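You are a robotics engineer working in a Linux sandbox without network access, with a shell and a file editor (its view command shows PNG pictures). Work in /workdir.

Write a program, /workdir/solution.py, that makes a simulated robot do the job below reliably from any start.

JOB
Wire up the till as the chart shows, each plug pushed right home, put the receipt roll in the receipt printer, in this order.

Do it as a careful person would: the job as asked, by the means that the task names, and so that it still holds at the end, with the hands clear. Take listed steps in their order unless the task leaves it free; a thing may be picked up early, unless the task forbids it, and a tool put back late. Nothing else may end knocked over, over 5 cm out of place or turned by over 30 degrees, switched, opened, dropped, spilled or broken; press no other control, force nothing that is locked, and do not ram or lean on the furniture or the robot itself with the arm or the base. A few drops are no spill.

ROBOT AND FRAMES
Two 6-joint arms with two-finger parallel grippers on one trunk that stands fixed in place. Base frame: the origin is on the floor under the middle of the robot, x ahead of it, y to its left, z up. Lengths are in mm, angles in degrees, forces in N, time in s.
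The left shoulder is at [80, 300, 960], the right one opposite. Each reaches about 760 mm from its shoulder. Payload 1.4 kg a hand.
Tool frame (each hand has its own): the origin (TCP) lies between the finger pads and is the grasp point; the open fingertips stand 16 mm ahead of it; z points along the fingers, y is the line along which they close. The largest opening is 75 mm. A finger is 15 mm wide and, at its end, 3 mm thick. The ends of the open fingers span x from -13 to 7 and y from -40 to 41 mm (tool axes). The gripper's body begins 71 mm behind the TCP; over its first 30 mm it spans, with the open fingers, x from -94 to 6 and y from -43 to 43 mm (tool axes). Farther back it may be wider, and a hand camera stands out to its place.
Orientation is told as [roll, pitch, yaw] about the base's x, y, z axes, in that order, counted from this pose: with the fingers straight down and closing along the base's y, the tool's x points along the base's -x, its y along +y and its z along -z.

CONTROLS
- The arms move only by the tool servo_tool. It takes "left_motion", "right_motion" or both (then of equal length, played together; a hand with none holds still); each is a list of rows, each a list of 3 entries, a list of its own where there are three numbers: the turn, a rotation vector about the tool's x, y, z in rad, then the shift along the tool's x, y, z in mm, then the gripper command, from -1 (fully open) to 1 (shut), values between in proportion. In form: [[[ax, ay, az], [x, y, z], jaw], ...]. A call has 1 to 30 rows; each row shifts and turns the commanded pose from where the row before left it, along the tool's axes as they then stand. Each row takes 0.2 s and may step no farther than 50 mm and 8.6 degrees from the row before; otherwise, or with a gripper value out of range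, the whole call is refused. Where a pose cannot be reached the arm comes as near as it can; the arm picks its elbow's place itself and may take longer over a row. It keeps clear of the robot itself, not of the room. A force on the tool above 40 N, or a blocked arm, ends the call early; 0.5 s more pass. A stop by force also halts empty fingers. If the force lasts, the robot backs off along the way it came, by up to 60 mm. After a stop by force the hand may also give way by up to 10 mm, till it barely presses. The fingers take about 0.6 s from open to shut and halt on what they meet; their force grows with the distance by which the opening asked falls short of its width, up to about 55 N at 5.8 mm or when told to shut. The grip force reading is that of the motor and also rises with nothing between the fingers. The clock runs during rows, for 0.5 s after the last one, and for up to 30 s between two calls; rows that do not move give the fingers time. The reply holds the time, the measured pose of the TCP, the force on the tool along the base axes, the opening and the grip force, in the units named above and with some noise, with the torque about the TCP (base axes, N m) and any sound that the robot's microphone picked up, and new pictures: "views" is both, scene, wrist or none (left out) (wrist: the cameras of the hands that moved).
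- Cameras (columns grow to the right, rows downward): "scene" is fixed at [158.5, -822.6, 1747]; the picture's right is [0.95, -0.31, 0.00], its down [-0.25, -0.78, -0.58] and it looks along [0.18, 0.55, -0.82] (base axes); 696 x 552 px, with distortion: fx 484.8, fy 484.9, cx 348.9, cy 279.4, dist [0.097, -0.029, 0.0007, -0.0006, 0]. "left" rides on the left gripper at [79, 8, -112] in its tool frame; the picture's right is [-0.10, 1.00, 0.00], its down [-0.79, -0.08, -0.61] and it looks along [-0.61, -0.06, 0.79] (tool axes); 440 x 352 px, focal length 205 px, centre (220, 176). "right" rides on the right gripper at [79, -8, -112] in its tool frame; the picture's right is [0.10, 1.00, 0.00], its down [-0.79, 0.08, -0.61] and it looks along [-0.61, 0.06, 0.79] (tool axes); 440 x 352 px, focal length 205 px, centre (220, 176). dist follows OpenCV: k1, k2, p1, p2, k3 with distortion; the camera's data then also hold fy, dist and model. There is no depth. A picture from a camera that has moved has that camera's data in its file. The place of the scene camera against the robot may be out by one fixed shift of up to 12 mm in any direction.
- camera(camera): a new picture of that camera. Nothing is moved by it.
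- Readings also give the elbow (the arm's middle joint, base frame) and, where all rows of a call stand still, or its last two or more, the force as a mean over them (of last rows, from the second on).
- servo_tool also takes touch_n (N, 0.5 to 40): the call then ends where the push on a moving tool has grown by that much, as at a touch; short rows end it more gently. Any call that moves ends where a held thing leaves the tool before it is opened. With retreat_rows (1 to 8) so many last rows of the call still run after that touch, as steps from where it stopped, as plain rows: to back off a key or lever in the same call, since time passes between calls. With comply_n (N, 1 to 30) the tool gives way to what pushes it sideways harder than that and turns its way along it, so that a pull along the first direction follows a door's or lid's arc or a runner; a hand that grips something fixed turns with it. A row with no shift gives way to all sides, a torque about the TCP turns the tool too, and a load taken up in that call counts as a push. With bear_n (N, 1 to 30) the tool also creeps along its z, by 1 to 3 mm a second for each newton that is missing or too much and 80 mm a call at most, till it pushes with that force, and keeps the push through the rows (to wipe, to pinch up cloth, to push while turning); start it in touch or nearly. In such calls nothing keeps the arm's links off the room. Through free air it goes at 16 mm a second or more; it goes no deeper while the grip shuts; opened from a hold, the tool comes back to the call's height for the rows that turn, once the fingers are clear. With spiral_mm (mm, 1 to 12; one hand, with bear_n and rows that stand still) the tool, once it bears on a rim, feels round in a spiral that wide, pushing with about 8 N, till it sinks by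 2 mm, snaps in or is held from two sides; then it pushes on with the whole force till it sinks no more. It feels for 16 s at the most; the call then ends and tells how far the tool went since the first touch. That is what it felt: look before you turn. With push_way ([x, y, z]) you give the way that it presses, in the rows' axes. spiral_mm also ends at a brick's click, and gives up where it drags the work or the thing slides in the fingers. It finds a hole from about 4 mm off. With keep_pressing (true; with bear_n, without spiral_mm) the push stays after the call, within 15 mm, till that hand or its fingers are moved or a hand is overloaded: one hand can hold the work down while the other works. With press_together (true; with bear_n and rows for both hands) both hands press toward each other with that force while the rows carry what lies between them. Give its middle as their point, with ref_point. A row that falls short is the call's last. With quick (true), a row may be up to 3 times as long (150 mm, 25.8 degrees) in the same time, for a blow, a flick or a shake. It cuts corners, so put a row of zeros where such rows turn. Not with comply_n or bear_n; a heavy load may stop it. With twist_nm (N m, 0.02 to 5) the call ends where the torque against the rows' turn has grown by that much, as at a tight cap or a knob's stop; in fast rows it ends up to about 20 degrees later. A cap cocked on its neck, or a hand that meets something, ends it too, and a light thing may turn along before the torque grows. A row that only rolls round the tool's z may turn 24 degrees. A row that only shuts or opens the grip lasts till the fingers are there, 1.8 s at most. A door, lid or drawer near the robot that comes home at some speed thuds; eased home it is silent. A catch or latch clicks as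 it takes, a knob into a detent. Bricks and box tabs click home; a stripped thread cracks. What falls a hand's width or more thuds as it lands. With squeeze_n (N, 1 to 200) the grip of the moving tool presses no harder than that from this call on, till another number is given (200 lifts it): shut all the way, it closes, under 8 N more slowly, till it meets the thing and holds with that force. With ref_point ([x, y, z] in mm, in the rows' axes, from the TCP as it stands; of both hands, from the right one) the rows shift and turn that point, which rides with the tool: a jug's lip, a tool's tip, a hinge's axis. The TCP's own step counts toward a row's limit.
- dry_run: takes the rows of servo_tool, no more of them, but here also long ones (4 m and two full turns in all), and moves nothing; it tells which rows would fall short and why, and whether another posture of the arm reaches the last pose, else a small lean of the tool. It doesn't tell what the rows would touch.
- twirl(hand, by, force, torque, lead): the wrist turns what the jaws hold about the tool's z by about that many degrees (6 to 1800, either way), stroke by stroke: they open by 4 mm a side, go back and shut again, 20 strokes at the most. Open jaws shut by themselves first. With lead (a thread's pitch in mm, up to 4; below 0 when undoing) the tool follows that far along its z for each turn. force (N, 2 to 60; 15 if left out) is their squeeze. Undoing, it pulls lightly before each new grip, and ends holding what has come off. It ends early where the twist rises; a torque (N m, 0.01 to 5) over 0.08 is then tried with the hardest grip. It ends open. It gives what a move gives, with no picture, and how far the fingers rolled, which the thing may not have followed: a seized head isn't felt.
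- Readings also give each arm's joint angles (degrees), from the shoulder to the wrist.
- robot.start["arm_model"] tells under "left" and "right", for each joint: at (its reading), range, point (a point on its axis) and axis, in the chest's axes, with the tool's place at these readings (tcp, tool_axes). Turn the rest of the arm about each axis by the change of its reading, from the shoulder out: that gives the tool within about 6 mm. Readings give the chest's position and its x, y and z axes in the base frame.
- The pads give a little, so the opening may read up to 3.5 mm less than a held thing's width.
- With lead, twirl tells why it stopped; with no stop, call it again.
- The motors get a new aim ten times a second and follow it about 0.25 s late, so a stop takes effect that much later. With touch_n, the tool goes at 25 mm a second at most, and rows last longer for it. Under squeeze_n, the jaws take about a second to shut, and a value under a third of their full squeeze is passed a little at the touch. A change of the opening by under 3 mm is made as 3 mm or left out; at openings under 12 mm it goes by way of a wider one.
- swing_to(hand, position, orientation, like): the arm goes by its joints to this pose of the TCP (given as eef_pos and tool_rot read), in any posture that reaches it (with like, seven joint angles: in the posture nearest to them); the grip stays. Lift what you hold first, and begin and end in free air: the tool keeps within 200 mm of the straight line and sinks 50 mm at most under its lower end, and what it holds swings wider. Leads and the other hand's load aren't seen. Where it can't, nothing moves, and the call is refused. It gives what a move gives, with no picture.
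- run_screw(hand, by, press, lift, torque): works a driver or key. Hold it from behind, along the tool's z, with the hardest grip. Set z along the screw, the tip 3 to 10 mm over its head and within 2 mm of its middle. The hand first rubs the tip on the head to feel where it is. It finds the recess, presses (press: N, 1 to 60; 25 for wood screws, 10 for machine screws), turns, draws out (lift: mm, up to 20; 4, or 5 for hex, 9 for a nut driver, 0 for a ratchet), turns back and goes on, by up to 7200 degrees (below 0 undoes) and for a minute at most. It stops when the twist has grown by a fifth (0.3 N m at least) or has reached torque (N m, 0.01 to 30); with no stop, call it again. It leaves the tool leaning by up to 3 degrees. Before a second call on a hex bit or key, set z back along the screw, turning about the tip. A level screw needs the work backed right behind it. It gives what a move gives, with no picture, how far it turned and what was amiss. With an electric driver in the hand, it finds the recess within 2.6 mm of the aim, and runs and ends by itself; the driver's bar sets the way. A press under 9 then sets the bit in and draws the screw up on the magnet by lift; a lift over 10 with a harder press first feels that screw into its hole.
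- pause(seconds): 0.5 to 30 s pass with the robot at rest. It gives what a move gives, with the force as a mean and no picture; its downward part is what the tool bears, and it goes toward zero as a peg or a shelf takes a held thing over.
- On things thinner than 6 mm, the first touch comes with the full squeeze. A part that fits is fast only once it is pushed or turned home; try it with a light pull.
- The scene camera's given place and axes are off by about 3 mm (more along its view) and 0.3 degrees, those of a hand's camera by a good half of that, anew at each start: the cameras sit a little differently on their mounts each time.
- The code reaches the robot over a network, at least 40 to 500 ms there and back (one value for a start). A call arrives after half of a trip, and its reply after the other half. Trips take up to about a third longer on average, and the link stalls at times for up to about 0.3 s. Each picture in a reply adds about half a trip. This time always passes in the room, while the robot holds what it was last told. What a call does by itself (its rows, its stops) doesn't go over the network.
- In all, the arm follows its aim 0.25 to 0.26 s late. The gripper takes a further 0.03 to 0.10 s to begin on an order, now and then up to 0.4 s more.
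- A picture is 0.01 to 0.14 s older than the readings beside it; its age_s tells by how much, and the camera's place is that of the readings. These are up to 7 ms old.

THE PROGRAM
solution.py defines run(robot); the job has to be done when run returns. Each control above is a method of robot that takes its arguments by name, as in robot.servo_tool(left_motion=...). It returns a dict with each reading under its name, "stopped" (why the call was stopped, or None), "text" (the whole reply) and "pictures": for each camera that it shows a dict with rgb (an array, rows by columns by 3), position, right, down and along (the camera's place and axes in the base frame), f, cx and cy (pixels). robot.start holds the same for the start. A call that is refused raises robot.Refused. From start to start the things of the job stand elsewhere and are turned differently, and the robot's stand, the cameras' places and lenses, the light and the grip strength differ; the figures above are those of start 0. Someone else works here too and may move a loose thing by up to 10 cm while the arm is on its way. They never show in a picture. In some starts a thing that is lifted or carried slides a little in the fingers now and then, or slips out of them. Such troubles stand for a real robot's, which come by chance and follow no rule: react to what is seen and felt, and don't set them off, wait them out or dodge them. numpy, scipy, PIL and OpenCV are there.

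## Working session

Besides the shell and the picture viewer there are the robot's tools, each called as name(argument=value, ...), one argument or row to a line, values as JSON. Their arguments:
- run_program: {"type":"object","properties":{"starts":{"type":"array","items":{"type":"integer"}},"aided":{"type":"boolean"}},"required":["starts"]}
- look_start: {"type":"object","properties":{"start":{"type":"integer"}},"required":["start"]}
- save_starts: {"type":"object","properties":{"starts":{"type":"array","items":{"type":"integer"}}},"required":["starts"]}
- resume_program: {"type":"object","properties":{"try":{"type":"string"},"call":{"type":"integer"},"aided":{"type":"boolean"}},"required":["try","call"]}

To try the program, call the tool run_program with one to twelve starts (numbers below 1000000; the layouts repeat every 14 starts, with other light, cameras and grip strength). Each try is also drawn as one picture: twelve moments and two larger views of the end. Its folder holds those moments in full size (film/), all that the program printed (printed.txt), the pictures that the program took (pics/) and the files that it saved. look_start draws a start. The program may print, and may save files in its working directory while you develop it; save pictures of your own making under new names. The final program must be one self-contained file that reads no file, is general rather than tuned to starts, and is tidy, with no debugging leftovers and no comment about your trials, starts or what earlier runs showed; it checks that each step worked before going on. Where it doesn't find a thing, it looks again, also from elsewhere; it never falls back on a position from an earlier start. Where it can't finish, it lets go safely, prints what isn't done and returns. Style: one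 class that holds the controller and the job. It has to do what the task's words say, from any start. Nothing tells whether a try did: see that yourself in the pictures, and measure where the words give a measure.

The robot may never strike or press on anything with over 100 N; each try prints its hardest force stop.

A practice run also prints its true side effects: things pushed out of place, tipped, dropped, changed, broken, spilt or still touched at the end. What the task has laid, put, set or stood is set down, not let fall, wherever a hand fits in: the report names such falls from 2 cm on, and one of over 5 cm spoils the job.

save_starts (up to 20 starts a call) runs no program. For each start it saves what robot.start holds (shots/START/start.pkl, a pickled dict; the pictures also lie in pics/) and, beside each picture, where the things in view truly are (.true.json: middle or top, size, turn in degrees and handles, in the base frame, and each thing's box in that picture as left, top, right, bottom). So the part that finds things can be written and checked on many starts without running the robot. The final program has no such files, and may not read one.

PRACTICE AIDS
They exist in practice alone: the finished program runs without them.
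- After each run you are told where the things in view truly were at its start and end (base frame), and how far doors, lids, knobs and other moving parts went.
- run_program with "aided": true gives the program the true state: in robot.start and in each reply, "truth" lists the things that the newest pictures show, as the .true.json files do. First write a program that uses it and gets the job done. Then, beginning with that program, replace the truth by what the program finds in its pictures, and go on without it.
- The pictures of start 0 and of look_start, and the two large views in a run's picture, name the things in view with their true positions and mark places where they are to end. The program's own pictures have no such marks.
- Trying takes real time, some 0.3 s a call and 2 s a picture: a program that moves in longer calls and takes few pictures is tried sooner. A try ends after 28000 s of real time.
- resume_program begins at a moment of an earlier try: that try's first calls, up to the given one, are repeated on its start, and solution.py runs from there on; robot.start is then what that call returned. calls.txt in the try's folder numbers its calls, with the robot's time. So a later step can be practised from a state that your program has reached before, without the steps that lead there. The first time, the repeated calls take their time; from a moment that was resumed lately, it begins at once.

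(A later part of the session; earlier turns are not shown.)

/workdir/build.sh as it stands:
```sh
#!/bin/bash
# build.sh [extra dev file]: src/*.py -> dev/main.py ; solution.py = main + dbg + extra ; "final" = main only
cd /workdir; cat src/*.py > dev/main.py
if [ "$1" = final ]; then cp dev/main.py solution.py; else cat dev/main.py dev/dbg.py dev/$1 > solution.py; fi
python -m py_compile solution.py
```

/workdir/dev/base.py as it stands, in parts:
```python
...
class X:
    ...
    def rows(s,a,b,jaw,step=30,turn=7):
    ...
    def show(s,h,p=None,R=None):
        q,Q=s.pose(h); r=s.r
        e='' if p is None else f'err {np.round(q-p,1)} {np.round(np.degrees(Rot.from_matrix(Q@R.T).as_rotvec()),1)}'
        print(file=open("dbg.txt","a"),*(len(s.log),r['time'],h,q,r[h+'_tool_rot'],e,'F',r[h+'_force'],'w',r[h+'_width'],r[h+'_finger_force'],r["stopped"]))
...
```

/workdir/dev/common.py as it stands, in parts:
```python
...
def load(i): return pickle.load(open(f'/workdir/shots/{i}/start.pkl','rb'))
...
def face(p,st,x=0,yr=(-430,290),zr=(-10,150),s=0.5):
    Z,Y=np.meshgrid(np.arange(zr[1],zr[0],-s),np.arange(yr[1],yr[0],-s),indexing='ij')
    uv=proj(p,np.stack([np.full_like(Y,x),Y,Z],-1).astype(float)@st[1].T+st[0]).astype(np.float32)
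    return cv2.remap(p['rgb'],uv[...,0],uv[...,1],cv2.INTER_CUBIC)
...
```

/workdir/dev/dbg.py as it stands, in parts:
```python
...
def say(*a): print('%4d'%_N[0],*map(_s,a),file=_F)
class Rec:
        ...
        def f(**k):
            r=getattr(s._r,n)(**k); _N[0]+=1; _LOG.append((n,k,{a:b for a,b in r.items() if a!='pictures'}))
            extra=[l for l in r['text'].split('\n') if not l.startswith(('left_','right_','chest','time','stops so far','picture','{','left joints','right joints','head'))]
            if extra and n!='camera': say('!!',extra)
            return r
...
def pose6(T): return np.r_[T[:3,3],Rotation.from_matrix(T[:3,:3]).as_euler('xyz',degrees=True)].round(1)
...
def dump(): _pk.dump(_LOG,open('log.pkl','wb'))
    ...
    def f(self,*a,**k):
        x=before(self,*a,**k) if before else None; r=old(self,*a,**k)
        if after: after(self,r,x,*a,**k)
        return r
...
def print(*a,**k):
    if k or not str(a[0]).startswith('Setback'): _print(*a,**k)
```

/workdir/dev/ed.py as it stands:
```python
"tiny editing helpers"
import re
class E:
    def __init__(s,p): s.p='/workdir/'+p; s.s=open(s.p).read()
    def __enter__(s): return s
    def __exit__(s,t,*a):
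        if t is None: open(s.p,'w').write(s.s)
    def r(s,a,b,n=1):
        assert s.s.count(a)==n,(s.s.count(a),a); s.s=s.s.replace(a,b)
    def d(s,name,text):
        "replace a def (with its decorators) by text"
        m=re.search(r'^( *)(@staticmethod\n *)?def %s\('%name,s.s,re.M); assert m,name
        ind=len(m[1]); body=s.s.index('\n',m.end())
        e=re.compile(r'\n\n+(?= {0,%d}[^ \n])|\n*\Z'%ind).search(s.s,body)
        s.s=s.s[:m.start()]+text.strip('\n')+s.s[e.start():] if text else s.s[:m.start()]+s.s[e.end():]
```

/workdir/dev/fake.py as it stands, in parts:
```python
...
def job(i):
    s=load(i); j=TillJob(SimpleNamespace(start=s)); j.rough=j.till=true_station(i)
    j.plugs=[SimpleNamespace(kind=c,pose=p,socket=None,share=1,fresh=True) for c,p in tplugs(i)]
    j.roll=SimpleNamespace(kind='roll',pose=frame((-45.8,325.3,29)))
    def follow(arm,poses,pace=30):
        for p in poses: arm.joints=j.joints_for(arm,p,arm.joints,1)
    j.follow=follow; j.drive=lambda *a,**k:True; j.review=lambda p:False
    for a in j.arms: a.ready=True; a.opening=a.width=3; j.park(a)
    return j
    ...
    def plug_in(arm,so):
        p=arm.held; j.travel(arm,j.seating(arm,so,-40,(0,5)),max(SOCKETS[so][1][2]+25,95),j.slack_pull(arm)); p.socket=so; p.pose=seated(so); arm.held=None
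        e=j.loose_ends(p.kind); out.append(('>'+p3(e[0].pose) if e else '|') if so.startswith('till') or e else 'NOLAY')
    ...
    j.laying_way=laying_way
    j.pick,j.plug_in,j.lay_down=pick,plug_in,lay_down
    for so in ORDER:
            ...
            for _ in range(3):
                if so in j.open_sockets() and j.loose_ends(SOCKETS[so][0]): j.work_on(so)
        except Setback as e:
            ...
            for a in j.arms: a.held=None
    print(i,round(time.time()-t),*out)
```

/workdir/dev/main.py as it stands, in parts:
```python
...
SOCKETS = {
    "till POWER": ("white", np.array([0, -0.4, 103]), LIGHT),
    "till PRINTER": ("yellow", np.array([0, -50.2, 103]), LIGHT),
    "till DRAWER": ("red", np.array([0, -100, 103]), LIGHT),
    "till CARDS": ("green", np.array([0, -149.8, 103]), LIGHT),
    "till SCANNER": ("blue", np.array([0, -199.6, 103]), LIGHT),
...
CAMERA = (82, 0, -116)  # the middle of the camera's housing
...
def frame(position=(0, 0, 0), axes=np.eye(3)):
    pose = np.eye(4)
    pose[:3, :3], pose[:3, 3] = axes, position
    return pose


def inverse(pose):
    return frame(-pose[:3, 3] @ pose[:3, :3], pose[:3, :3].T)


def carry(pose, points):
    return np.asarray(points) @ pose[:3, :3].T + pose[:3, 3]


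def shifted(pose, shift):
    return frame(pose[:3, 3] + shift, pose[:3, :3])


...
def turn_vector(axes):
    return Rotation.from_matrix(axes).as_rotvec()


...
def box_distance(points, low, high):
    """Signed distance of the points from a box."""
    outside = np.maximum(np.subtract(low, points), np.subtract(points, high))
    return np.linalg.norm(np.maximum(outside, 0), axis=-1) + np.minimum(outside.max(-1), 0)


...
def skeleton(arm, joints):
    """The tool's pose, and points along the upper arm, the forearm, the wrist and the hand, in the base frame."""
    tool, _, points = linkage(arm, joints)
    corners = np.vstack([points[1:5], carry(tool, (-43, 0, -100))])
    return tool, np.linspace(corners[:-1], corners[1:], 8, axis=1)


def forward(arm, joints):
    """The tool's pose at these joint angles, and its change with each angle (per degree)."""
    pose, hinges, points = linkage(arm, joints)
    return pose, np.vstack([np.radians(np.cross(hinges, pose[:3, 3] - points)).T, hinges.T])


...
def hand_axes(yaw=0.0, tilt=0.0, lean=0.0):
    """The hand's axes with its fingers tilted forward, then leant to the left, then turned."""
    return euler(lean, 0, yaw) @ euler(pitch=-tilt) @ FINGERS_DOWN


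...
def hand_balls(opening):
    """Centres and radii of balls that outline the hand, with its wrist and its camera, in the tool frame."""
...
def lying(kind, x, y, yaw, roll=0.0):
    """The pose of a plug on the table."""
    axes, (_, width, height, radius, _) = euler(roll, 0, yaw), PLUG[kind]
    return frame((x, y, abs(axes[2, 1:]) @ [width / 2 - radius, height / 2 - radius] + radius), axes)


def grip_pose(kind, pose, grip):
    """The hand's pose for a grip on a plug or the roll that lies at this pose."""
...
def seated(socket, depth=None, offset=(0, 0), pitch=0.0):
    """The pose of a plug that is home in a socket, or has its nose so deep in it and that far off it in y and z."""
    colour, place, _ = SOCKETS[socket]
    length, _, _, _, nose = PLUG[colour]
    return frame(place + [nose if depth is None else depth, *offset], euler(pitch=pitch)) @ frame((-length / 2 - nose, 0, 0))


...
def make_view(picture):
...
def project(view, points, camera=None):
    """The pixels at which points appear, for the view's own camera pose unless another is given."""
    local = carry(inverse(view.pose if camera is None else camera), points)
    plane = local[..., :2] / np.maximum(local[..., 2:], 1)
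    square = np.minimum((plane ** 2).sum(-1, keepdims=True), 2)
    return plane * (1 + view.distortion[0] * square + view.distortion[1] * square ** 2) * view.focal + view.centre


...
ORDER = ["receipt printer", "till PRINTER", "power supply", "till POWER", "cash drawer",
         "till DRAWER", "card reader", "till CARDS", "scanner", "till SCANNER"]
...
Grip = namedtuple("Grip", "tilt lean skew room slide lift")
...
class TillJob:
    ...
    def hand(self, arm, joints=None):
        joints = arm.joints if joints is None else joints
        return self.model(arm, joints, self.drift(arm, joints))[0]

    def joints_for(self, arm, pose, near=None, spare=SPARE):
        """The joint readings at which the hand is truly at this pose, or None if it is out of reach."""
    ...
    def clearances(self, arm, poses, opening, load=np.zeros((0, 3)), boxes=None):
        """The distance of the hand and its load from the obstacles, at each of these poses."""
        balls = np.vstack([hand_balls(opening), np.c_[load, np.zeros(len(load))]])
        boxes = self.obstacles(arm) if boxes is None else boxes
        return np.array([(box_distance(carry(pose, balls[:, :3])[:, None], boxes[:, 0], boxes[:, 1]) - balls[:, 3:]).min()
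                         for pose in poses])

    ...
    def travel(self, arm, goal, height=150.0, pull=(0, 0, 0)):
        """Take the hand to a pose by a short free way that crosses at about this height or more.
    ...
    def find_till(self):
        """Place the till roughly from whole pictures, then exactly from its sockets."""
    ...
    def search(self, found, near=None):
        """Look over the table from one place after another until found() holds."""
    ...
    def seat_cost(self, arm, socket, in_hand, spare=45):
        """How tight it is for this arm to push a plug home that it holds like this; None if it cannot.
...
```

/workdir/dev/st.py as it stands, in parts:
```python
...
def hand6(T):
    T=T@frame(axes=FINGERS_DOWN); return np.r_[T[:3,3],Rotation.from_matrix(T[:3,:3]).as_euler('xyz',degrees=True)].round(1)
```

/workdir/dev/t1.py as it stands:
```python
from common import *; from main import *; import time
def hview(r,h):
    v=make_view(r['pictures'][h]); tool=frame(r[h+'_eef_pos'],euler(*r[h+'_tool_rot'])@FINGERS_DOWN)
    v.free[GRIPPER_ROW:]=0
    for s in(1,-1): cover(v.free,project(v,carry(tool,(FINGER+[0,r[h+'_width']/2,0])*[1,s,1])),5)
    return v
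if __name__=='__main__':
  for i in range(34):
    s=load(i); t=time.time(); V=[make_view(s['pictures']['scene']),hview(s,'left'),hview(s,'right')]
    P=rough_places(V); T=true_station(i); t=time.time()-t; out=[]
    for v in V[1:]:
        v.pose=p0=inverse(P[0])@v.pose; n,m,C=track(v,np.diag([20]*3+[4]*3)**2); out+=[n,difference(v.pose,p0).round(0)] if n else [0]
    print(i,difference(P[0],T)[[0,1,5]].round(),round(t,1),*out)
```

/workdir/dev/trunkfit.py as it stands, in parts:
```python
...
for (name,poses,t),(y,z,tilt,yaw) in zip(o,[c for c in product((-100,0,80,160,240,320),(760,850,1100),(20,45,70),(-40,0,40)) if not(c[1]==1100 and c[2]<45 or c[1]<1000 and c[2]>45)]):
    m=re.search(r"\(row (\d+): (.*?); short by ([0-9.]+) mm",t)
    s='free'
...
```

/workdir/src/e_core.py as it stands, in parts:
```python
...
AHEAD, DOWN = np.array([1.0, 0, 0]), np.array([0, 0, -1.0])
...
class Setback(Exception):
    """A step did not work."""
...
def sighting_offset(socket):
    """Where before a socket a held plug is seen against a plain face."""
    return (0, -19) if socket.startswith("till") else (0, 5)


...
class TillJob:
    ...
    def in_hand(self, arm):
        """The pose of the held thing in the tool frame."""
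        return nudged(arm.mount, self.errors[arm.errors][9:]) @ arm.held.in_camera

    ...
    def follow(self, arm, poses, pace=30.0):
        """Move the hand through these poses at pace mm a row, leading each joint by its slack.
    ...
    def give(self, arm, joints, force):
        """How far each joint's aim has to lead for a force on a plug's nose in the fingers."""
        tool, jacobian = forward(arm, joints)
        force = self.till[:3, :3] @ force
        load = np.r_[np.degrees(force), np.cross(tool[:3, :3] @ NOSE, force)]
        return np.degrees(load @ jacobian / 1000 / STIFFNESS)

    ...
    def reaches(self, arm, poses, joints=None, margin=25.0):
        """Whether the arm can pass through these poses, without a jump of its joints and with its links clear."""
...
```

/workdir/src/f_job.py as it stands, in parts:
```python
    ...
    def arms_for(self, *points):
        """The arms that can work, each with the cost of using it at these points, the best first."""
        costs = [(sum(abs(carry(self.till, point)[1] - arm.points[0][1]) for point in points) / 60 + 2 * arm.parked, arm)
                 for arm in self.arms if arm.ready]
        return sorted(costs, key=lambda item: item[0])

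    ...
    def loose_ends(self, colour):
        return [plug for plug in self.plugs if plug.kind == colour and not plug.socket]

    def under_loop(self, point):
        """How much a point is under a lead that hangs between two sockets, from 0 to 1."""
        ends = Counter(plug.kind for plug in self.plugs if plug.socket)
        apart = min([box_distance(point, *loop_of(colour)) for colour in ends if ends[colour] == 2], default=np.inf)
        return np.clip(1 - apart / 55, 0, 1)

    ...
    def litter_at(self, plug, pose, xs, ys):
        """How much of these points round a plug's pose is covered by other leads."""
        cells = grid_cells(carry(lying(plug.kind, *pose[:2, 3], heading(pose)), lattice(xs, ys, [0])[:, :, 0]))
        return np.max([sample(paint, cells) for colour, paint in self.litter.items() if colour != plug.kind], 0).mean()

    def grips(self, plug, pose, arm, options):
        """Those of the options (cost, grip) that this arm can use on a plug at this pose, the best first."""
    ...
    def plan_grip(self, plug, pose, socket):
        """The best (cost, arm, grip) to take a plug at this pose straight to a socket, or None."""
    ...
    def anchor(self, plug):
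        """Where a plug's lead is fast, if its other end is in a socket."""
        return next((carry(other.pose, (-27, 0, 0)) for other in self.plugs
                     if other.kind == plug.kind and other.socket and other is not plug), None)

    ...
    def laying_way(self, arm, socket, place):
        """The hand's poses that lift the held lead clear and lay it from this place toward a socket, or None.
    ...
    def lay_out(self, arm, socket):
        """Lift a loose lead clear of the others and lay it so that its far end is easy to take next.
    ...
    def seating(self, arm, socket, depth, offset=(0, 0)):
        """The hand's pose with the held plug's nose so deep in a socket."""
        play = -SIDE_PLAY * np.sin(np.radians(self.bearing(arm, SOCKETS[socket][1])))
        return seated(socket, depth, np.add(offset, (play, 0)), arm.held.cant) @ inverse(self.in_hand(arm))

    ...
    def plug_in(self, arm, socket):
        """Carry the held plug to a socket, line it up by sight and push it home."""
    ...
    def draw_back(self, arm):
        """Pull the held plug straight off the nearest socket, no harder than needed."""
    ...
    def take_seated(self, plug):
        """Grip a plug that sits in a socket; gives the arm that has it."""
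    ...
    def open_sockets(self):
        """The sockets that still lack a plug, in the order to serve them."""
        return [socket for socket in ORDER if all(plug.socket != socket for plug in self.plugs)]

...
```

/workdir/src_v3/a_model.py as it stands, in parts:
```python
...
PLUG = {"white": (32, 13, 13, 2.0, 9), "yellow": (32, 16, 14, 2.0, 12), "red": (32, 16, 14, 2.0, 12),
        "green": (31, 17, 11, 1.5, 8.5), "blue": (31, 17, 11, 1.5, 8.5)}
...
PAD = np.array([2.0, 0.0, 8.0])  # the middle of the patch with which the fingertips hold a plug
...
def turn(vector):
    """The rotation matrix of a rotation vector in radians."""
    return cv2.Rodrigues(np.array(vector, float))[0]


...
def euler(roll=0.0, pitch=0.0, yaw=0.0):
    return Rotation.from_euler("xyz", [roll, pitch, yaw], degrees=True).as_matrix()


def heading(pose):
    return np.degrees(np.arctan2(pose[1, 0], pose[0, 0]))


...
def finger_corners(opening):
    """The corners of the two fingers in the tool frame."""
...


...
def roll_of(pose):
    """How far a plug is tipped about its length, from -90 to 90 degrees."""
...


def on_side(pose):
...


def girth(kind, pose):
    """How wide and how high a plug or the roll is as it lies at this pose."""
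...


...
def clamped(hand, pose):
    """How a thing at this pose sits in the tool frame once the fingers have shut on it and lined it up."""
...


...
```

```bash
cd /workdir/dev; cat > l9.py <<'E'
from fake import *
j=job(9); L,R=j.arms
if __name__=='__main__':
  print('shoulders',carry(inverse(j.till),L.points[0]).round(),carry(inverse(j.till),R.points[0]).round(), 'parked',L.parked,R.parked, j.hand(L)[:3,3].round())
  print(np.array(L.points).round(), L.tool[:3,3].round())
  for so in ORDER:
    k=SOCKETS[so][0]; P=lying(k,-150,0,0); out=[]
    for lean in (0,-15,-25,-35,15):
      for t,s in ((20,-3),(35,-3),(43,-3),(48.5,-7),(55,-7)):
        ih=inverse(grip_pose(k,P,Grip(t,lean,0,0,s,0)))@P
        c=j.seat_cost(L,so,ih)
        if c is not None: out.append('l%d t%d:%.0f(e%.0f)'%(lean,t,c,j.joints_for(L,seated(so)@inverse(ih))[2]))
      if len(out)>2: break
    print(so,*out)
E
OMP_NUM_THREADS=1 python l9.py
```

```text
shoulders [-342.  169.  179.] [-766. -255.  179.] parked True True [ 12. 212. 200.]
[[  60.  300.  919.]
 [  80.  300.  960.]
 [ 199.  301. 1196.]
 [ 440.  302. 1123.]
 [ 480.  302. 1049.]
 [ 440.  302. 1014.]] [397. 300. 883.]
receipt printer
till PRINTER l0 t35:2(e120) l0 t43:0(e128) l0 t48:0(e133) l0 t55:0(e139)
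power supply
till POWER l0 t35:2(e128) l0 t43:0(e136) l0 t48:0(e142) l0 t55:0(e148)
cash drawer l0 t48:2(e112) l0 t55:0(e116) l-15 t55:0(e127)
till DRAWER l0 t35:2(e110) l0 t43:0(e118) l0 t48:0(e123) l0 t55:0(e128)
card reader l0 t43:4(e54) l0 t48:2(e61) l0 t55:1(e68)
till CARDS l0 t35:3(e98) l0 t43:0(e106) l0 t48:0(e111) l0 t55:0(e116)
scanner l-25 t48:5(e46) l-25 t55:4(e49) l-35 t43:6(e61) l-35 t48:2(e64) l-35 t55:2(e65)
till SCANNER l0 t35:3(e84) l0 t43:0(e92) l0 t48:0(e97) l0 t55:0(e103)
```

```bash
cd /workdir/dev; OMP_NUM_THREADS=1 python - <<'E'
from l9 import *
for so in ('receipt printer','power supply'):
    k=SOCKETS[so][0]; P=lying(k,-150,0,0)
    for t in (0,10,20,28,35,43,55):
        ih=inverse(grip_pose(k,P,Grip(t,0,0,0,-3,0)))@P
        o=[]
        for pose in (seated(so),seated(so,-40,(0,5))):
            h=pose@inverse(ih); q=j.joints_for(L,h,None,-30)
            tool,links=skeleton(L,q); cam=carry(tool,CAMERA)
            o+=[q.round(),cam.round(),j.clearances(L,[h],16).round()]
        print(so[:5],t,*o)
E
grep -rn "TRUNK" ../src | head; grep -h -o -E "row [0-9]+: [^;]*(robot|itself|trunk)[^\"]*" ../runs/0[12]*/dbg.txt | sed -E 's/[0-9.]+/N/g' | sort | uniq -c | head
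```

```text
recei 0 [-39.  34. 106.  40.  90.   6.] [259. 443. 905.] [-9.] [-38.  24. 121.  35.  90.   7.] [222. 407. 910.] [31.]
recei 10 [-38.  26. 118.  26.  91.   7.] [245. 429. 889.] [-5.] [-37.  16. 131.  22.  91.   8.] [208. 392. 894.] [41.]
recei 20 [-38.  19. 130.  11.  93.   7.] [233. 417. 870.] [-1.] [-36.   9. 142.   9.  93.   8.] [196. 380. 875.] [43.]
recei 28 [-37.  15. 139.  -1.  94.   7.] [225. 409. 853.] [4.] [-35.   4. 151.  -2.  95.   9.] [188. 372. 858.] [43.]
recei 35 [-36.  12. 146. -13.  95.   7.] [219. 403. 837.] [7.] [-34.   1. 158. -14.  96.   9.] [182. 367. 842.] [43.]
recei 43 [-36.  12. 154. -29.  96.   7.] [215. 399. 818.] [10.] [-33.   1. 166. -29.  98.   9.] [178. 362. 823.] [43.]
recei 55 [-34.  19. 165. -58.  99.   6.] [212. 396. 787.] [11.] [-31.  12. 176. -62. 102.   8.] [175. 359. 792.] [33.]
power 0 [-55.  36. 106.  39.  90. -10.] [185. 518. 896.] [-6.] [-57.  27. 119.  34.  90. -12.] [150. 483. 901.] [28.]
power 10 [-56.  28. 118.  24.  88. -11.] [171. 503. 880.] [-3.] [-58.  19. 130.  21.  88. -13.] [136. 469. 885.] [34.]
power 20 [-57.  21. 129.  10.  86. -11.] [158. 491. 861.] [1.] [-59.  12. 141.   7.  85. -13.] [124. 457. 866.] [33.]
power 28 [-58.  17. 138.  -3.  84. -12.] [150. 483. 844.] [4.] [-61.   8. 149.  -4.  83. -14.] [116. 449. 849.] [34.]
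power 35 [-59.  15. 146. -15.  82. -12.] [145. 478. 828.] [7.] [-62.   6. 156. -16.  80. -14.] [110. 443. 833.] [33.]
power 43 [-60.  15. 153. -31.  80. -11.] [140. 473. 808.] [10.] [-64.   6. 164. -31.  77. -14.] [106. 438. 813.] [34.]
power 55 [-63.  23. 163. -60.  76. -10.] [137. 470. 777.] [11.] [-68.  18. 174. -64.  72. -13.] [103. 435. 782.] [23.]
../src/e_core.py:337:                    or box_distance(carry(tool, CAMERA), TRUNK[:, 0], TRUNK[:, 1]).min() < 35 + margin / 2
../src/a_model.py:71:TRUNK = np.array([((-300, -600, 0), (160, 600, 840)), ((-300, -400, 0), (105, 400, 1000))])  # boxes in the base frame
     37 row N: the arm would meet the robot's body; short by N mm and N degrees)
      1 row N: the arm would meet the robot's body; short by N mm and N degrees; no clear posture reaches the last pose from here)
```

```bash
cd /workdir/dev; OMP_NUM_THREADS=1 python - <<'E'
from t3 import *
s=load(9); v=make_view(s['pictures']['scene']); print(v.pose[:3,3].round())
from scipy.optimize import least_squares
f=552/704
def back(px,z): 
    r=least_squares(lambda p:project(v,np.array([[p[0],p[1],z]]))[0]-np.array(px)*f,[100,400]); return r.x.round()
for z in (840,852,870):
    print(z,[back(p,z) for p in ((503,492),(630,658),(887,312),(645,505))])
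def backz(px,xy): 
    r=least_squares(lambda p:project(v,np.array([[*xy,p[0]]]))[0]-np.array(px)*f,[800]); return r.x.round(),r.fun.round()
print(backz((505,525),back((503,492),852)),backz((630,680),back((630,658),852)))
im=s['pictures']['scene']['rgb'][230:552,360:696]; cv2.imwrite('../pics/show.png',cv2.resize((255*(im[...,::-1]/255.)**0.55).astype(np.uint8),None,fx=2.5,fy=2.5,interpolation=cv2.INTER_CUBIC))
E
```

```text
[-312.  796. 1629.]
840 [array([174., 435.]), array([-68., 436.]), array([ 176., -269.]), array([ 72., 294.])]
852 [array([166., 440.]), array([-72., 441.]), array([ 168., -252.]), array([ 66., 302.])]
870 [array([155., 448.]), array([-77., 449.]), array([ 157., -228.]), array([ 58., 313.])]
(array([784.]), array([-3., -0.])) (array([808.]), array([-5., -2.]))
```

View /workdir/pics/show.png

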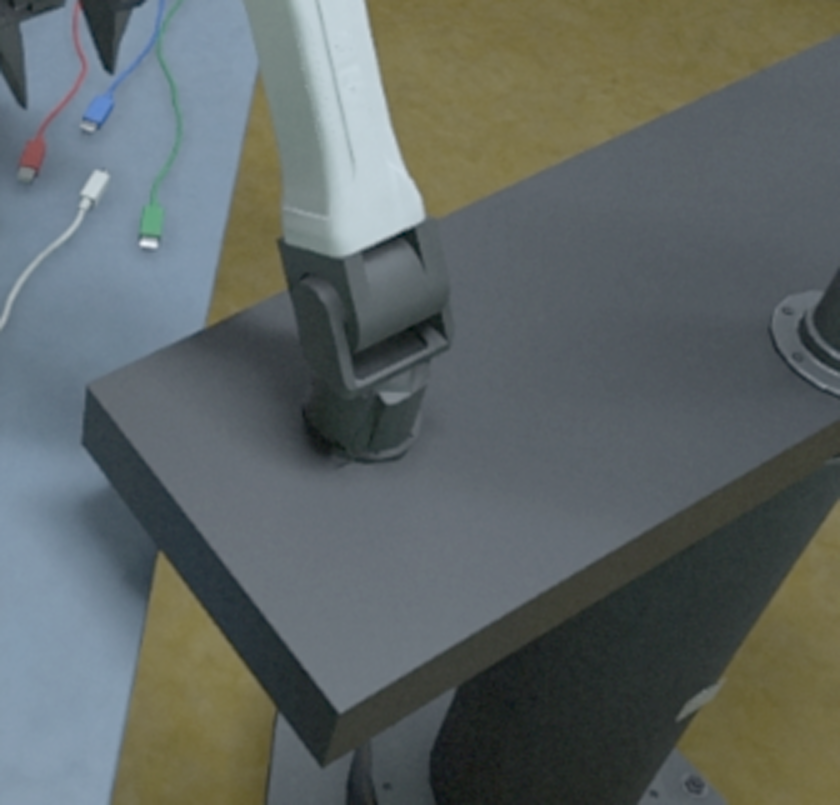

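```bash
cd /workdir; cat > dev/x9a.py <<'E'

def experiment(j):
    j.find_till(); L=j.arms[0]
    say('till',pose6(j.till),[a.ready for a in j.arms],hand6(j.hand(L)))
    rng=np.random.default_rng(1); out=[]
    safe=frame((-70,60,200),hand_axes(0,30)); j.travel(L,safe)
    for i in range(260):
        h=frame((rng.uniform(-130,-20),rng.uniform(60,330),rng.uniform(30,150)),hand_axes(rng.uniform(-30,30),rng.uniform(0,55),rng.uniform(-50,50)))
        q=j.joints_for(L,h,None,3)
        if q is None: continue
        pose=forward(L,L.aim)[0]; rows=[]; goal=forward(L,q)[0]
        for step in (shifted(goal,j.till[:3,:3]@[70,0,max(0,170-h[2,3])]),shifted(goal,j.till[:3,:3]@[70,0,0]),goal):
            move,pose=inverse(pose)@step,step; rows.append([turn_vector(move[:3,:3]).tolist(),move[:3,3].tolist(),1.0])
        try: r=j.robot._r.dry_run(left_motion=rows)
        except Exception as e: out.append((goal,q,'REF '+str(e))); continue
        out.append((goal,q,r['text']))
    _pk.dump(out,open('probe.pkl','wb'))
E
./build.sh x9a.py
```

```text
(no output)
```

run_program(
  starts=[9],
  aided=true,
)

```text
start 9: the program ran to its end; ended at 92 s after 249 calls; force stops 0; side effects: none; picture: runs/025_start9/film.png
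truly, at the start (base frame, mm): white lead middle [303.0, 418.0, 744.0]; white plug middle [393.0, 269.0, 746.0], turned -146.0 degrees; white plug middle [222.0, 572.0, 746.0], turned 30.0 degrees; yellow lead middle [284.0, 453.0, 743.0]; yellow plug middle [433.0, 362.0, 747.0], turned -122.0 degrees; yellow plug middle [136.0, 546.0, 747.0], turned 55.0 degrees; red lead middle [571.0, 170.0, 743.0]; red plug middle [447.0, 295.0, 747.0], turned 45.0 degrees; red plug middle [694.0, 46.0, 747.0], turned -135.0 degrees; green lead middle [472.0, 138.0, 743.0]; green plug middle [339.0, 250.0, 745.0], turned 50.0 degrees; green plug middle [605.0, 27.0, 745.0], turned -130.0 degrees; blue lead middle [573.0, 72.0, 743.0]; blue plug middle [471.0, 214.0, 745.0], turned 34.0 degrees; blue plug middle [664.0, -74.0, 745.0], turned -146.0 degrees; receipt roll middle [159.0, 619.0, 769.0], turned 45.0 degrees
truly, at the end (base frame, mm): white lead middle [303.0, 418.0, 744.0]; white plug middle [393.0, 269.0, 746.0], turned -146.0 degrees; white plug middle [222.0, 572.0, 746.0], turned 30.0 degrees; yellow lead middle [284.0, 453.0, 743.0]; yellow plug middle [433.0, 362.0, 747.0], turned -122.0 degrees; yellow plug middle [136.0, 546.0, 747.0], turned 55.0 degrees; red lead middle [571.0, 170.0, 743.0]; red plug middle [447.0, 295.0, 747.0], turned 45.0 degrees; red plug middle [694.0, 46.0, 747.0], turned -135.0 degrees; green lead middle [472.0, 138.0, 743.0]; green plug middle [339.0, 250.0, 745.0], turned 50.0 degrees; green plug middle [605.0, 27.0, 745.0], turned -130.0 degrees; blue lead middle [573.0, 72.0, 743.0]; blue plug middle [471.0, 214.0, 745.0], turned 34.0 degrees; blue plug middle [664.0, -74.0, 745.0], turned -146.0 degrees; receipt roll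 middle [159.0, 619.0, 769.0], turned 45.0 degrees
```

```bash
cd /workdir; head -12 runs/025_start9/dbg.txt | cut -c1-170; cd dev; OMP_NUM_THREADS=1 python - <<'E'
from l9 import *
import pickle,re,collections
P=pickle.load(open('../runs/025_start9/probe.pkl','rb')); print(len(P))
c=collections.Counter(re.sub(r'[0-9.]+','N',t)[:230] for _,_,t in P)
for t,n in c.most_common(6): print(n,repr(t))
E
```

```text
   2   look l marks 8 [-109.3 -59.6 163.1 4.8 -26.5 -4.0] corr [20.6 1.9 -11.2]
   4   look l marks 5 [-103.3 -101.5 113.1 -1.0 -38.7 -24.2] corr [-1.8 -2.2 -1.4]
   6   look l marks 7 [-102.0 -22.1 113.5 0.5 -39.7 23.6] corr [1.1 -2.5 1.8]
   9   look r marks 7 [-215.5 -181.9 177.1 3.7 -39.2 -6.3] corr [-23.9 17.0 0.9]
  11   look r marks 8 [-171.9 -305.2 179.3 -0.6 -45.4 15.0] corr [-0.9 -0.7 0.3]
  13   look r marks 8 [-231.3 -258.8 142.1 0.1 -49.1 -9.6] corr [-0.5 0.3 0.4]
  14 till [400.4 430.8 740.4 0.0 -0.0 47.1] [True, True] [30.2 207.9 197.3 0.2 0.3 -44.5]
  15 END 46.10 real 45 cpu 7 {}
234
195 'every row is in reach'
14 "left hand would fall short: row N (row N: the arm would meet the robot's body; short by N mm and N degrees; no clear posture reaches the last pose from here; it does with the tool turned by [-N, -N, -N] degrees about the base axes"
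10 "left hand would fall short: row N, N (row N: the arm would meet the robot's body; short by N mm and N degrees; no clear posture reaches the last pose from here; it does with the tool turned by [-N, N, -N] degrees about the base ax"
9 "left hand would fall short: row N (row N: the arm would meet the robot's body; short by N mm and N degrees; no clear posture reaches the last pose from here; it does with the tool turned by [-N, N, -N] degrees about the base axes)"
2 "left hand would fall short: row N (row N: the arm would meet the robot's body; short by N mm and N degrees; no clear posture reaches the last pose from here; it does with the tool turned by [-N, N, N] degrees about the base axes)"
1 "left hand would fall short: row N (row N: the arm would meet the robot's body; short by N mm and N degrees; no clear posture reaches the last pose from here; it does with the tool turned by [N, N, N] degrees about the base axes)"
```

```bash
cd /workdir/dev; cat > slab.py <<'E'
from l9 import *
import pickle,re
from scipy.optimize import minimize,differential_evolution
P=pickle.load(open('../runs/025_start9/probe.pkl','rb'))
G=[];Y=[];S=[]
for g,q,t in P:
    m=re.search(r'fall short: row ([0-9, ]+)',t)
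    rows=m and [int(x) for x in m[1].replace(',',' ').split()]
    if m and rows!=[3]: continue
    G.append(g);Y.append(bool(m)); S.append(float(re.search(r'short by ([0-9.]+)',t)[1]) if m else 0)
G=np.array(G);Y=np.array(Y);S=np.array(S); print(len(Y),Y.sum())
balls=hand_balls(3)[-6:]
pts=np.array([carry(g,balls[:,:3]) for g in G])
for lo,hi in (((-80,-460,835),(140,460,893)),((-80,-460,845),(140,460,895)),((-80,-450,855),(150,450,895))):
    d=box_distance(pts,lo,hi)-balls[:,3]; m=d.min(1)
    o=np.argsort(m); print(' '.join('%.0f%s%d'%(m[i],'X' if Y[i] else '.',d[i].argmin()) for i in o[:48])); print('max blocked',m[Y].max().round())
E
OMP_NUM_THREADS=1 python slab.py
```

```text
222 27
-48X3 -47X3 -42X3 -41X3 -41X3 -39X3 -39.3 -38.3 -38.3 -37X3 -36.3 -35X3 -33.3 -33.3 -31.3 -31.3 -29.3 -28.3 -26.3 -25X3 -24X3 -24.3 -24X3 -24.3 -23.3 -23.3 -22.3 -22X3 -21X4 -19X3 -19.3 -17.3 -17X3 -17.3 -16.3 -15.3 -15.3 -14X4 -14.3 -14.3 -13.3 -11.3 -11.3 -11.3 -10.3 -9X5 -9.3 -8.3
max blocked 18.0
-49X3 -44X3 -41X3 -41.3 -40.3 -38X3 -38.3 -37X3 -36.3 -35.3 -35.3 -31.3 -31X3 -31X3 -31.3 -29X3 -28.3 -26.3 -26.3 -25.3 -24X3 -24.3 -24.3 -23.3 -21.3 -21.3 -19.3 -18.3 -17.3 -15.3 -15.3 -15X3 -15.3 -14X5 -14.3 -14X3 -14.3 -13.3 -12X3 -11X5 -11.3 -11.3 -11.3 -10.3 -9X3 -9X1 -8.3 -7X2
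max blocked 27.0
-44X3 -41X3 -39X3 -39.3 -38.3 -37.3 -37X3 -37.3 -35.3 -35.3 -29.3 -28X3 -28.3 -25.3 -24.3 -24.3 -24.3 -22X3 -21X3 -21X3 -21.3 -21.3 -19X3 -18.3 -17.3 -16.3 -16.3 -16.3 -15.3 -15.3 -14.3 -13.3 -13.3 -13.3 -11.3 -11.3 -11.3 -10.3 -8.3 -8.3 -7X4 -7.3 -6X3 -6.3 -6.3 -5.3 -5.3 -4X3
max blocked 34.0
```

```bash
cd /workdir/dev; cat >> slab.py <<'E'
print('----')
Q=np.array([q for g,q,t in P if not (re.search(r'fall short: row ([0-9, ]+)',t) and re.search(r'fall short: row ([0-9, ]+)',t)[1].strip()!='3')])
def model(p):
    xh,yh,zl,zh,cx,cz,r1,r2=p
    a=G[:,:3,3]+G[:,:3,:3]@[cx,0,cz]; w=np.array([G[:,:3,3]+G[:,:3,:3]@[-43,0,z] for z in (-110,-140,-170,-200,-235)])
    return np.minimum(box_distance(a,(-80,-460,zl),(xh,yh,zh))-r1,box_distance(w,(-80,-460,zl),(xh,yh,zh)).min(0)-r2)
def loss(p):
    d=model(p); return np.logaddexp(0,np.where(Y,d,-d)/2).sum()
for seed in (0,1):
    r=differential_evolution(loss,[(100,200),(400,520),(600,880),(840,920),(-20,100),(-140,-80),(-30,70),(-30,90)],seed=seed,maxiter=150,tol=1e-3); d=model(r.x); print(r.x.round(),round(r.fun,1),((d<0)!=Y).sum())
c=G[:,:3,3]+G[:,:3,:3]@CAMERA
print(np.c_[c,S][Y].round().astype(int).tolist())
E
OMP_NUM_THREADS=1 python slab.py | sed -n '/----/,$p'
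```

```text
----
[ 155.  414.  790.  847.   88. -119.   32.  -28.] 7.9 4
[ 155.  414.  785.  847.   88. -119.   32.   24.] 7.9 4
[[80, 422, 852, 41], [105, 390, 875, 69], [162, 409, 799, 41], [72, 432, 859, 30], [76, 413, 852, 53], [141, 449, 833, 7], [163, 410, 840, 39], [105, 384, 882, 11], [66, 449, 835, 5], [98, 399, 878, 10], [74, 450, 830, 5], [29, 447, 808, 10], [174, 412, 861, 18], [120, 434, 797, 16], [78, 425, 828, 33], [168, 410, 860, 17], [73, 447, 850, 10], [179, 352, 858, 16], [168, 311, 842, 36], [102, 430, 870, 4], [162, 401, 829, 34], [42, 421, 821, 39], [175, 377, 874, 4], [140, 415, 853, 46], [182, 270, 844, 14], [121, 446, 836, 10], [137, 419, 828, 43]]
```

```bash
cd /workdir/dev; cat > slab2.py <<'E'
exec(open('slab.py').read().split("print('----')")[0].replace("print(","(lambda *a:0)("))
for T in ([((-80,-425,790),(160,425,850)),((-300,-345,0),(105,345,1000))],[((-80,-420,790),(160,420,850)),((-300,-345,0),(105,345,1000))]):
  T=np.array(T)
  for cam in ((82,0,-116),(88,0,-119),(85,8,-117),(88,8,-119)):
    c=G[:,:3,3]+G[:,:3,:3]@cam; d=box_distance(c[:,None],T[:,0],T[:,1]).min(1)
    print(cam,'blocked top',np.sort(d[Y])[-4:].round(),'free low',np.sort(d[~Y])[:6].round())
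E
OMP_NUM_THREADS=1 python slab2.py
```

```text
(82, 0, -116) blocked top [25. 28. 28. 32.] free low [23. 25. 28. 31. 31. 31.]
(88, 0, -119) blocked top [25. 27. 28. 31.] free low [19. 23. 24. 28. 29. 30.]
(85, 8, -117) blocked top [26. 26. 31. 31.] free low [20. 25. 27. 27. 28. 30.]
(88, 8, -119) blocked top [23. 24. 31. 31.] free low [18. 24. 26. 26. 27. 27.]
(82, 0, -116) blocked top [29. 29. 30. 32.] free low [28. 28. 30. 31. 31. 32.]
(88, 0, -119) blocked top [25. 27. 28. 31.] free low [24. 24. 27. 28. 30. 30.]
(85, 8, -117) blocked top [31. 31. 31. 31.] free low [20. 25. 27. 30. 31. 31.]
(88, 8, -119) blocked top [27. 28. 31. 31.] free low [18. 24. 26. 29. 29. 31.]
```

```bash
cd /workdir; cp -r src src_v4; python - <<'E'
import sys; sys.path.insert(0,'dev')
from ed import E
with E('src/a_model.py') as e:
    e.r("TRUNK = np.array([((-300, -600, 0), (160, 600, 840)), ((-300, -400, 0), (105, 400, 1000))])  # boxes in the base frame",
        "TRUNK = np.array([((-80, -420, 790), (160, 420, 850)), ((-80, -345, 0), (105, 345, 1000))])  # boxes in the base frame")
    e.d('grip_pose','''def is_loose(pose):
    """Whether a plug lies on the table, rather than sits in a socket."""
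    return pose[2, 3] < 25


def grip_pose(kind, pose, grip):
    """The hand's pose for a grip on a plug or the roll at this pose; on the table, the fingertips go right down."""
    axes = euler(yaw=heading(pose)) @ hand_axes(grip.skew, grip.tilt, grip.lean)
    hand = frame(carry(pose, (grip.slide, 0, 0)) - axes @ PAD, axes)
    if kind == "roll" or not is_loose(pose):
        return shifted(hand, [0, 0, grip.lift])
    lowest = carry(hand, finger_corners(girth(kind, pose)[0] + grip.room))[..., 2].min()
    table = max(-0.5, pose[2, 3] - lying(kind, 0, 0, 0, roll_of(pose))[2, 3])
    return shifted(hand, [0, 0, table + grip.lift - lowest])
''')
    e.d('clamped','''def clamped(hand, pose):
    """How a thing at this pose sits in the tool frame once the fingers have shut on it; a loose plug lines up."""
    held = inverse(hand) @ pose
    across = held[:3, 1 + abs(held[1, 1:3]).argmax()]
    swing = np.cross(across * np.sign(across[1]), [0, 1, 0]) * is_loose(pose)
    return frame(held[:3, 3] * [1, 0, 1], turn(swing / np.sinc(np.arcsin(np.linalg.norm(swing)) / np.pi)) @ held[:3, :3])


def breadth(kind, held):
    """How far apart the fingers stand on a plug that sits like this in the tool frame."""
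    _, width, height, radius, _ = PLUG[kind]
    return abs(held[1, 1:3]) @ [width - 2 * radius, height - 2 * radius] + 2 * radius
''')
with E('src/d_plugs.py') as e:
    e.r("        if guess[2, 3] > 25:","        if not is_loose(guess):")
with E('src/e_core.py') as e:
    e.r("TRUNK[:, 1]).min() < 35 + margin / 2","TRUNK[:, 1]).min() < 32 + margin / 8")
    e.r('''Grip = namedtuple("Grip", "tilt lean skew room slide lift")
''','''Grip = namedtuple("Grip", "tilt lean skew room slide lift")

# Ways to hold a plug for a socket, as (tilt, lean, slide). A later group serves where the arm can use none before it:
# steep ones for a socket close to the trunk, leaning ones for a socket far to the side.
HOLDS = [list(product((43, 48.5, 35), [0], (-3, -7, -10, 1))),
         list(product((27, 20, 14), [0], (-7, -10, -13))),
         list(product((48.5, 55), (30, -30), (-3, -7)))]
''')
    e.r('''def sighting_offset(socket):
    """Where before a socket a held plug is seen against a plain face."""
    return (0, -19) if socket.startswith("till") else (0, 5)
''','''def fellow(socket):
    """The socket at the other end of this one's lead."""
    return next(name for name in SOCKETS if name != socket and SOCKETS[name][0] == SOCKETS[socket][0])
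''')
with E('src/f_job.py') as e:
    e.d('seat_cost','''    def stand_off(self, arm, socket, in_hand):
        """The hand's pose before a socket, if possible with the held plug seen against a plain face; or None."""
        for depth, above in ((-40, -19 if socket.startswith("till") else 5), (-25, 12), (-15, 35)):
            pose = seated(socket, depth, (0, above)) @ inverse(in_hand)
            if self.reaches(arm, [pose]):
                return pose

    def seat_cost(self, arm, socket, kind, in_hand):
        """How tight it is for this arm to push a plug home that it holds like this; None if it cannot."""
        way = [pose @ inverse(in_hand) for pose in (seated(socket), seated(socket, -16), seated(socket, -10, (0, 25)))]
        joints = self.joints_for(arm, way[0])
        if (joints is None or joints[2] < PUSHING_ELBOW or not self.reaches(arm, way, joints)
                or self.stand_off(arm, socket, in_hand) is None):
            return None
        pushing = joints + self.give(arm, joints, 24 * AHEAD)
        clearance = self.clearances(arm, way, breadth(kind, in_hand)).min()
        if clearance > 4 and ((arm.limits[0] < pushing) & (pushing < arm.limits[1])).all():
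            return max(0, 9.5 - clearance) + max(0, 75 - joints[2]) / 6

    def holds(self, arm, socket, pose):
        """The grips on a plug at this pose with which this arm can push it home in a socket, as (cost, grip)."""
        kind, found = SOCKETS[socket][0], []
        for group in HOLDS:
            for tilt, lean, slide in [] if found else group:
                grip = Grip(tilt, lean + roll_of(pose), 0, 22, slide, 0)
                cost = self.seat_cost(arm, socket, kind, clamped(grip_pose(kind, pose, grip), pose))
                if cost is not None:
                    found.append((cost + abs(tilt - 43) / 2 + abs(slide + 3) / 2, grip))
        return found
''')
    e.d('plan_grip','''    def plan_grip(self, plug, pose, socket):
        """The best (cost, arm, grip) to take a plug at this pose straight to a socket, or None."""
        if on_side(pose):
            return None
        roll, plans = roll_of(pose), []
        leans = roll + np.array([0, 9, -9] + [-np.copysign(16, roll)] * int(abs(roll) > 20))
        to_serve = [SOCKETS[name][1] for name in self.open_sockets() if SOCKETS[name][0] == plug.kind]
        for arm_cost, arm in self.arms_for(pose[:3, 3], *to_serve):
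            if plans and arm_cost > plans[0][0]:
                break
            options = self.holds(arm, socket, pose)
            if is_loose(pose):  # it lines itself up, so the hand may be turned a little
                options = [(cost + abs(lean - 0.65 * roll) / 2 + abs(skew) / 4 + abs(22 - abs(lean) / 2 - room) / 5
                            + 6 * bool(lean), grip._replace(lean=lean, skew=skew, room=room))
                           for (cost, grip), lean, skew, room in product(options, leans, (0, 12, -12), (22, 12))]
            plans += [(arm_cost + cost, arm, grip) for cost, grip in islice(self.grips(plug, pose, arm, options), 1)]
        return min(plans, key=lambda plan: plan[0], default=None)
''')
    e.r('''            cost += 3 * max(0, highest + 5 - height)
            cost += 40 * self.under_loop(pose[:3, 3]) + 10''','''            cost += 3 * max(0, highest + 5 - height)
            cost += 40 * self.under_loop(pose[:3, 3]) + 10''')
    e.r('''            litter = self.litter_at(plug, pose, xs, np.r_[-beside, beside])
''','''            litter = self.litter_at(plug, pose, xs, np.r_[-beside, beside]) * is_loose(pose)
''')
    e.r('''        width, height = girth(plug.kind, plug.pose)
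        if arm.width <''','''        width, height = breadth(plug.kind, clamped(self.hand(arm), plug.pose)), girth(plug.kind, plug.pose)[1]
        if arm.width <''')
    e.r("beyond=0 if grip.lift else 2.5)","beyond=2.5 * (is_loose(plug.pose) and not grip.lift))")
    e.r('''        second = next(name for name in SOCKETS if name != socket and SOCKETS[name][0] == plug.kind)
''','')
    e.r("self.plan_grip(far, far.pose, second)","self.plan_grip(far, far.pose, fellow(socket))")
    e.r("-side * np.array([45, 20, 0]), (-20, -40)","-side * np.array([45, 20, 0, -25, -50]), (-20, -40)")
    e.r('''        before = self.seating(arm, socket, -40, sighting_offset(socket))
''','''        before = self.stand_off(arm, socket, self.in_hand(arm))
        if before is None:
            raise Setback(f"a {plug.kind} plug sits askew in the fingers")
''')
    e.r("self.seating(arm, socket, -12, (0, -2)), AHEAD, 3, 2)","self.seating(arm, socket, -10, (0, -2)), AHEAD, 3, 2)")
    e.r('''    def take_seated(self, plug):
        """Grip a plug that sits in a socket; gives the arm that has it."""''','''    def take_seated(self, plug, bound_for):
        """Grip a plug that sits in a socket, so as to push it home in that or another; gives the arm that has it."""''')
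    e.r("            plan = self.plan_grip(plug, plug.pose, socket)\n            if not plan:","            plan = self.plan_grip(plug, plug.pose, bound_for)\n            if not plan:")
    e.r("arm = self.take_seated(plug)\n","arm = self.take_seated(plug, socket)\n")
    e.r("socket, arm = plug.socket, self.take_seated(plug)","socket, arm = plug.socket, self.take_seated(plug, plug.socket)")
    e.r('''    # ------------------------------------------------------------ the wiring, step by step
''','''    def move_over(self, plug, socket):
        """Take a plug by its corners, which only a socket lets the fingers do, and move it to another socket."""
        arm = self.take_seated(plug, socket)
        self.draw_back(arm)
        self.plug_in(arm, socket)

    # ------------------------------------------------------------ the wiring, step by step
''')
    e.r('''        stuck = fast and self''','''        if not any(self.holds(arm, socket, lying(colour, -150, 0, 0)) for _, arm in self.arms_for(place)):
            if fast:
                return self.move_over(fast[0], socket)
            socket = fellow(socket)
        stuck = fast and self''')
    e.r("anchored = self.anchor(thing) is not None and thing.pose[2, 3] < 25","anchored = self.anchor(thing) is not None and is_loose(thing.pose)")
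with E('src/e_core.py') as e:
    e.r('''HANGING =''','''PUSHING_ELBOW = 45  # degrees that the elbow has to stay bent for a push
HANGING =''')
E
./build.sh none.py; cd dev; python - <<'E'
s=open('fake.py').read()
s=s.replace("j.travel(arm,j.seating(arm,so,-40,(0,5)),","p.cant=0; j.travel(arm,j.stand_off(arm,so,j.in_hand(arm)),")
s=s.replace("j.pick,j.plug_in,j.lay_down=pick,plug_in,lay_down","j.pick,j.plug_in,j.lay_down=pick,plug_in,lay_down; j.draw_back=lambda arm:j.follow(arm,[shifted(j.hand(arm),[-35,0,0])])")
s=s.replace("so in j.open_sockets() and j.loose_ends(SOCKETS[so][0])","so in j.open_sockets()")
s=s.replace("j.review=lambda p:False","j.review=lambda p:False; j.search=lambda f,*a:f()")
s=s.replace("    for so in ORDER:\n        try:\n            for _ in range(3):","    for so in ORDER:\n        try:\n            for _ in range(4):")
s=s.replace("    print(i,round","        if len(sys.argv)==2: print(so,round(time.time()-t),*out,flush=True); out.clear()\n    print(i,round")
open('fake.py','w').write(s)
E
OMP_NUM_THREADS=1 timeout 550 python fake.py 9
```

```text
receipt printer 1 l(s1 ) [z400 y0] >-135,-121
till PRINTER 2 l |
power supply 4 l(k-12 ) [z400 y-50] >-166,1
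till POWER 10 l(t20 s0 ) SHIFT l |
cash drawer 14 l(t48.5 k12 s-10 ) [z421 y-50] >-135,-361
till DRAWER 14 l |
card reader 48 l NOLAY
till CARDS 178 l NOLAY l NOLAY l NOLAY l NOLAY
scanner 275 l(t0 k180 s0 ) SHIFT l | l(t48.5 l-30 ) NOLAY
till SCANNER 412 l(t48.5 l-30 ) NOLAY l(t48.5 l-30 ) NOLAY l(t48.5 l-30 ) NOLAY l(t48.5 l-30 ) NOLAY
9 412
```

```bash
cd /workdir; python - <<'E'
import sys; sys.path.insert(0,'dev')
from ed import E
with E('src/f_job.py') as e:
    e.r('''        if not any(self.holds(arm, socket, lying(colour, -150, 0, 0)) for _, arm in self.arms_for(place)):
''','''        if not self.in_reach(socket):
''')
    e.r('''    def plan_grip(self''','''    def in_reach(self, socket):
        """Whether a plug can go straight from the table to this socket."""
        return any(self.holds(arm, socket, lying(SOCKETS[socket][0], -150, 0, 0)) for arm in self.arms if arm.ready)

    def plan_grip(self''')
    e.r('''        """Lift a loose lead clear of the others and lay it so that its far end is easy to take next.

        The best side for that is the right, where no leads hang yet."""''','''        """Lift a loose lead clear of the others and lay it so that its far end is easy to take next; False if it can't be.

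        The best side for that is the right, where no leads hang yet."""''')
    e.r('''        rated = []
        for side, x, slack''','''        rated, second = [], fellow(socket) if self.in_reach(fellow(socket)) else socket
        for side, x, slack''')
    e.r('''            way = self.plan_grip(far, far.pose, fellow(socket)) and self.laying_way(arm, socket, far.pose)
            if way:''','''            way = self.laying_way(arm, socket, far.pose)
            if way and self.plan_grip(far, far.pose, second):''')
    e.r('''                return self.follow(arm, way[3:], 18)
''','''                self.follow(arm, way[3:], 18)
                return True
        return False
''')
    e.r('''            if self.anchor(plug) is None:
                self.lay_out(arm, socket)
''','''            if self.anchor(plug) is None and not self.lay_out(arm, socket):
                if self.seat_cost(arm, fellow(socket), plug.kind, self.in_hand(arm)) is not None and self.lay_out(arm, fellow(socket)):
                    socket = fellow(socket)
''')
E
./build.sh none.py; cd dev; OMP_NUM_THREADS=1 timeout 550 python fake.py 9
```

```text
receipt printer 1 l(s1 ) [z400 y0] >-135,-121
till PRINTER 1 l |
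power supply 4 l(k-12 ) [z400 y-50] >-166,1
till POWER 9 l(t20 s0 ) SHIFT l |
cash drawer 11 l(t48.5 k12 s-10 ) [z421 y-50] >-135,-361
till DRAWER 12 l |
card reader 37 l [z400 y-45] [z400 y-45] [z400 y-45] [z400 y-45] [z400 y-45] [z400 y-45] [z400 y-45] [z400 y-45] [z400 y-45] [z400 y-45] [z400 y-45] [z400 y-45] [z421 y-50] >-135,-401 l NOLAY
till CARDS 37
scanner 142 l(t0 k180 s0 ) SHIFT l(t35 s-7 ) [z396 y-50] >-150,-392 l(t48.5 l-30 ) >-150,-392
till SCANNER 142 l(k12 ) |
9 142
```

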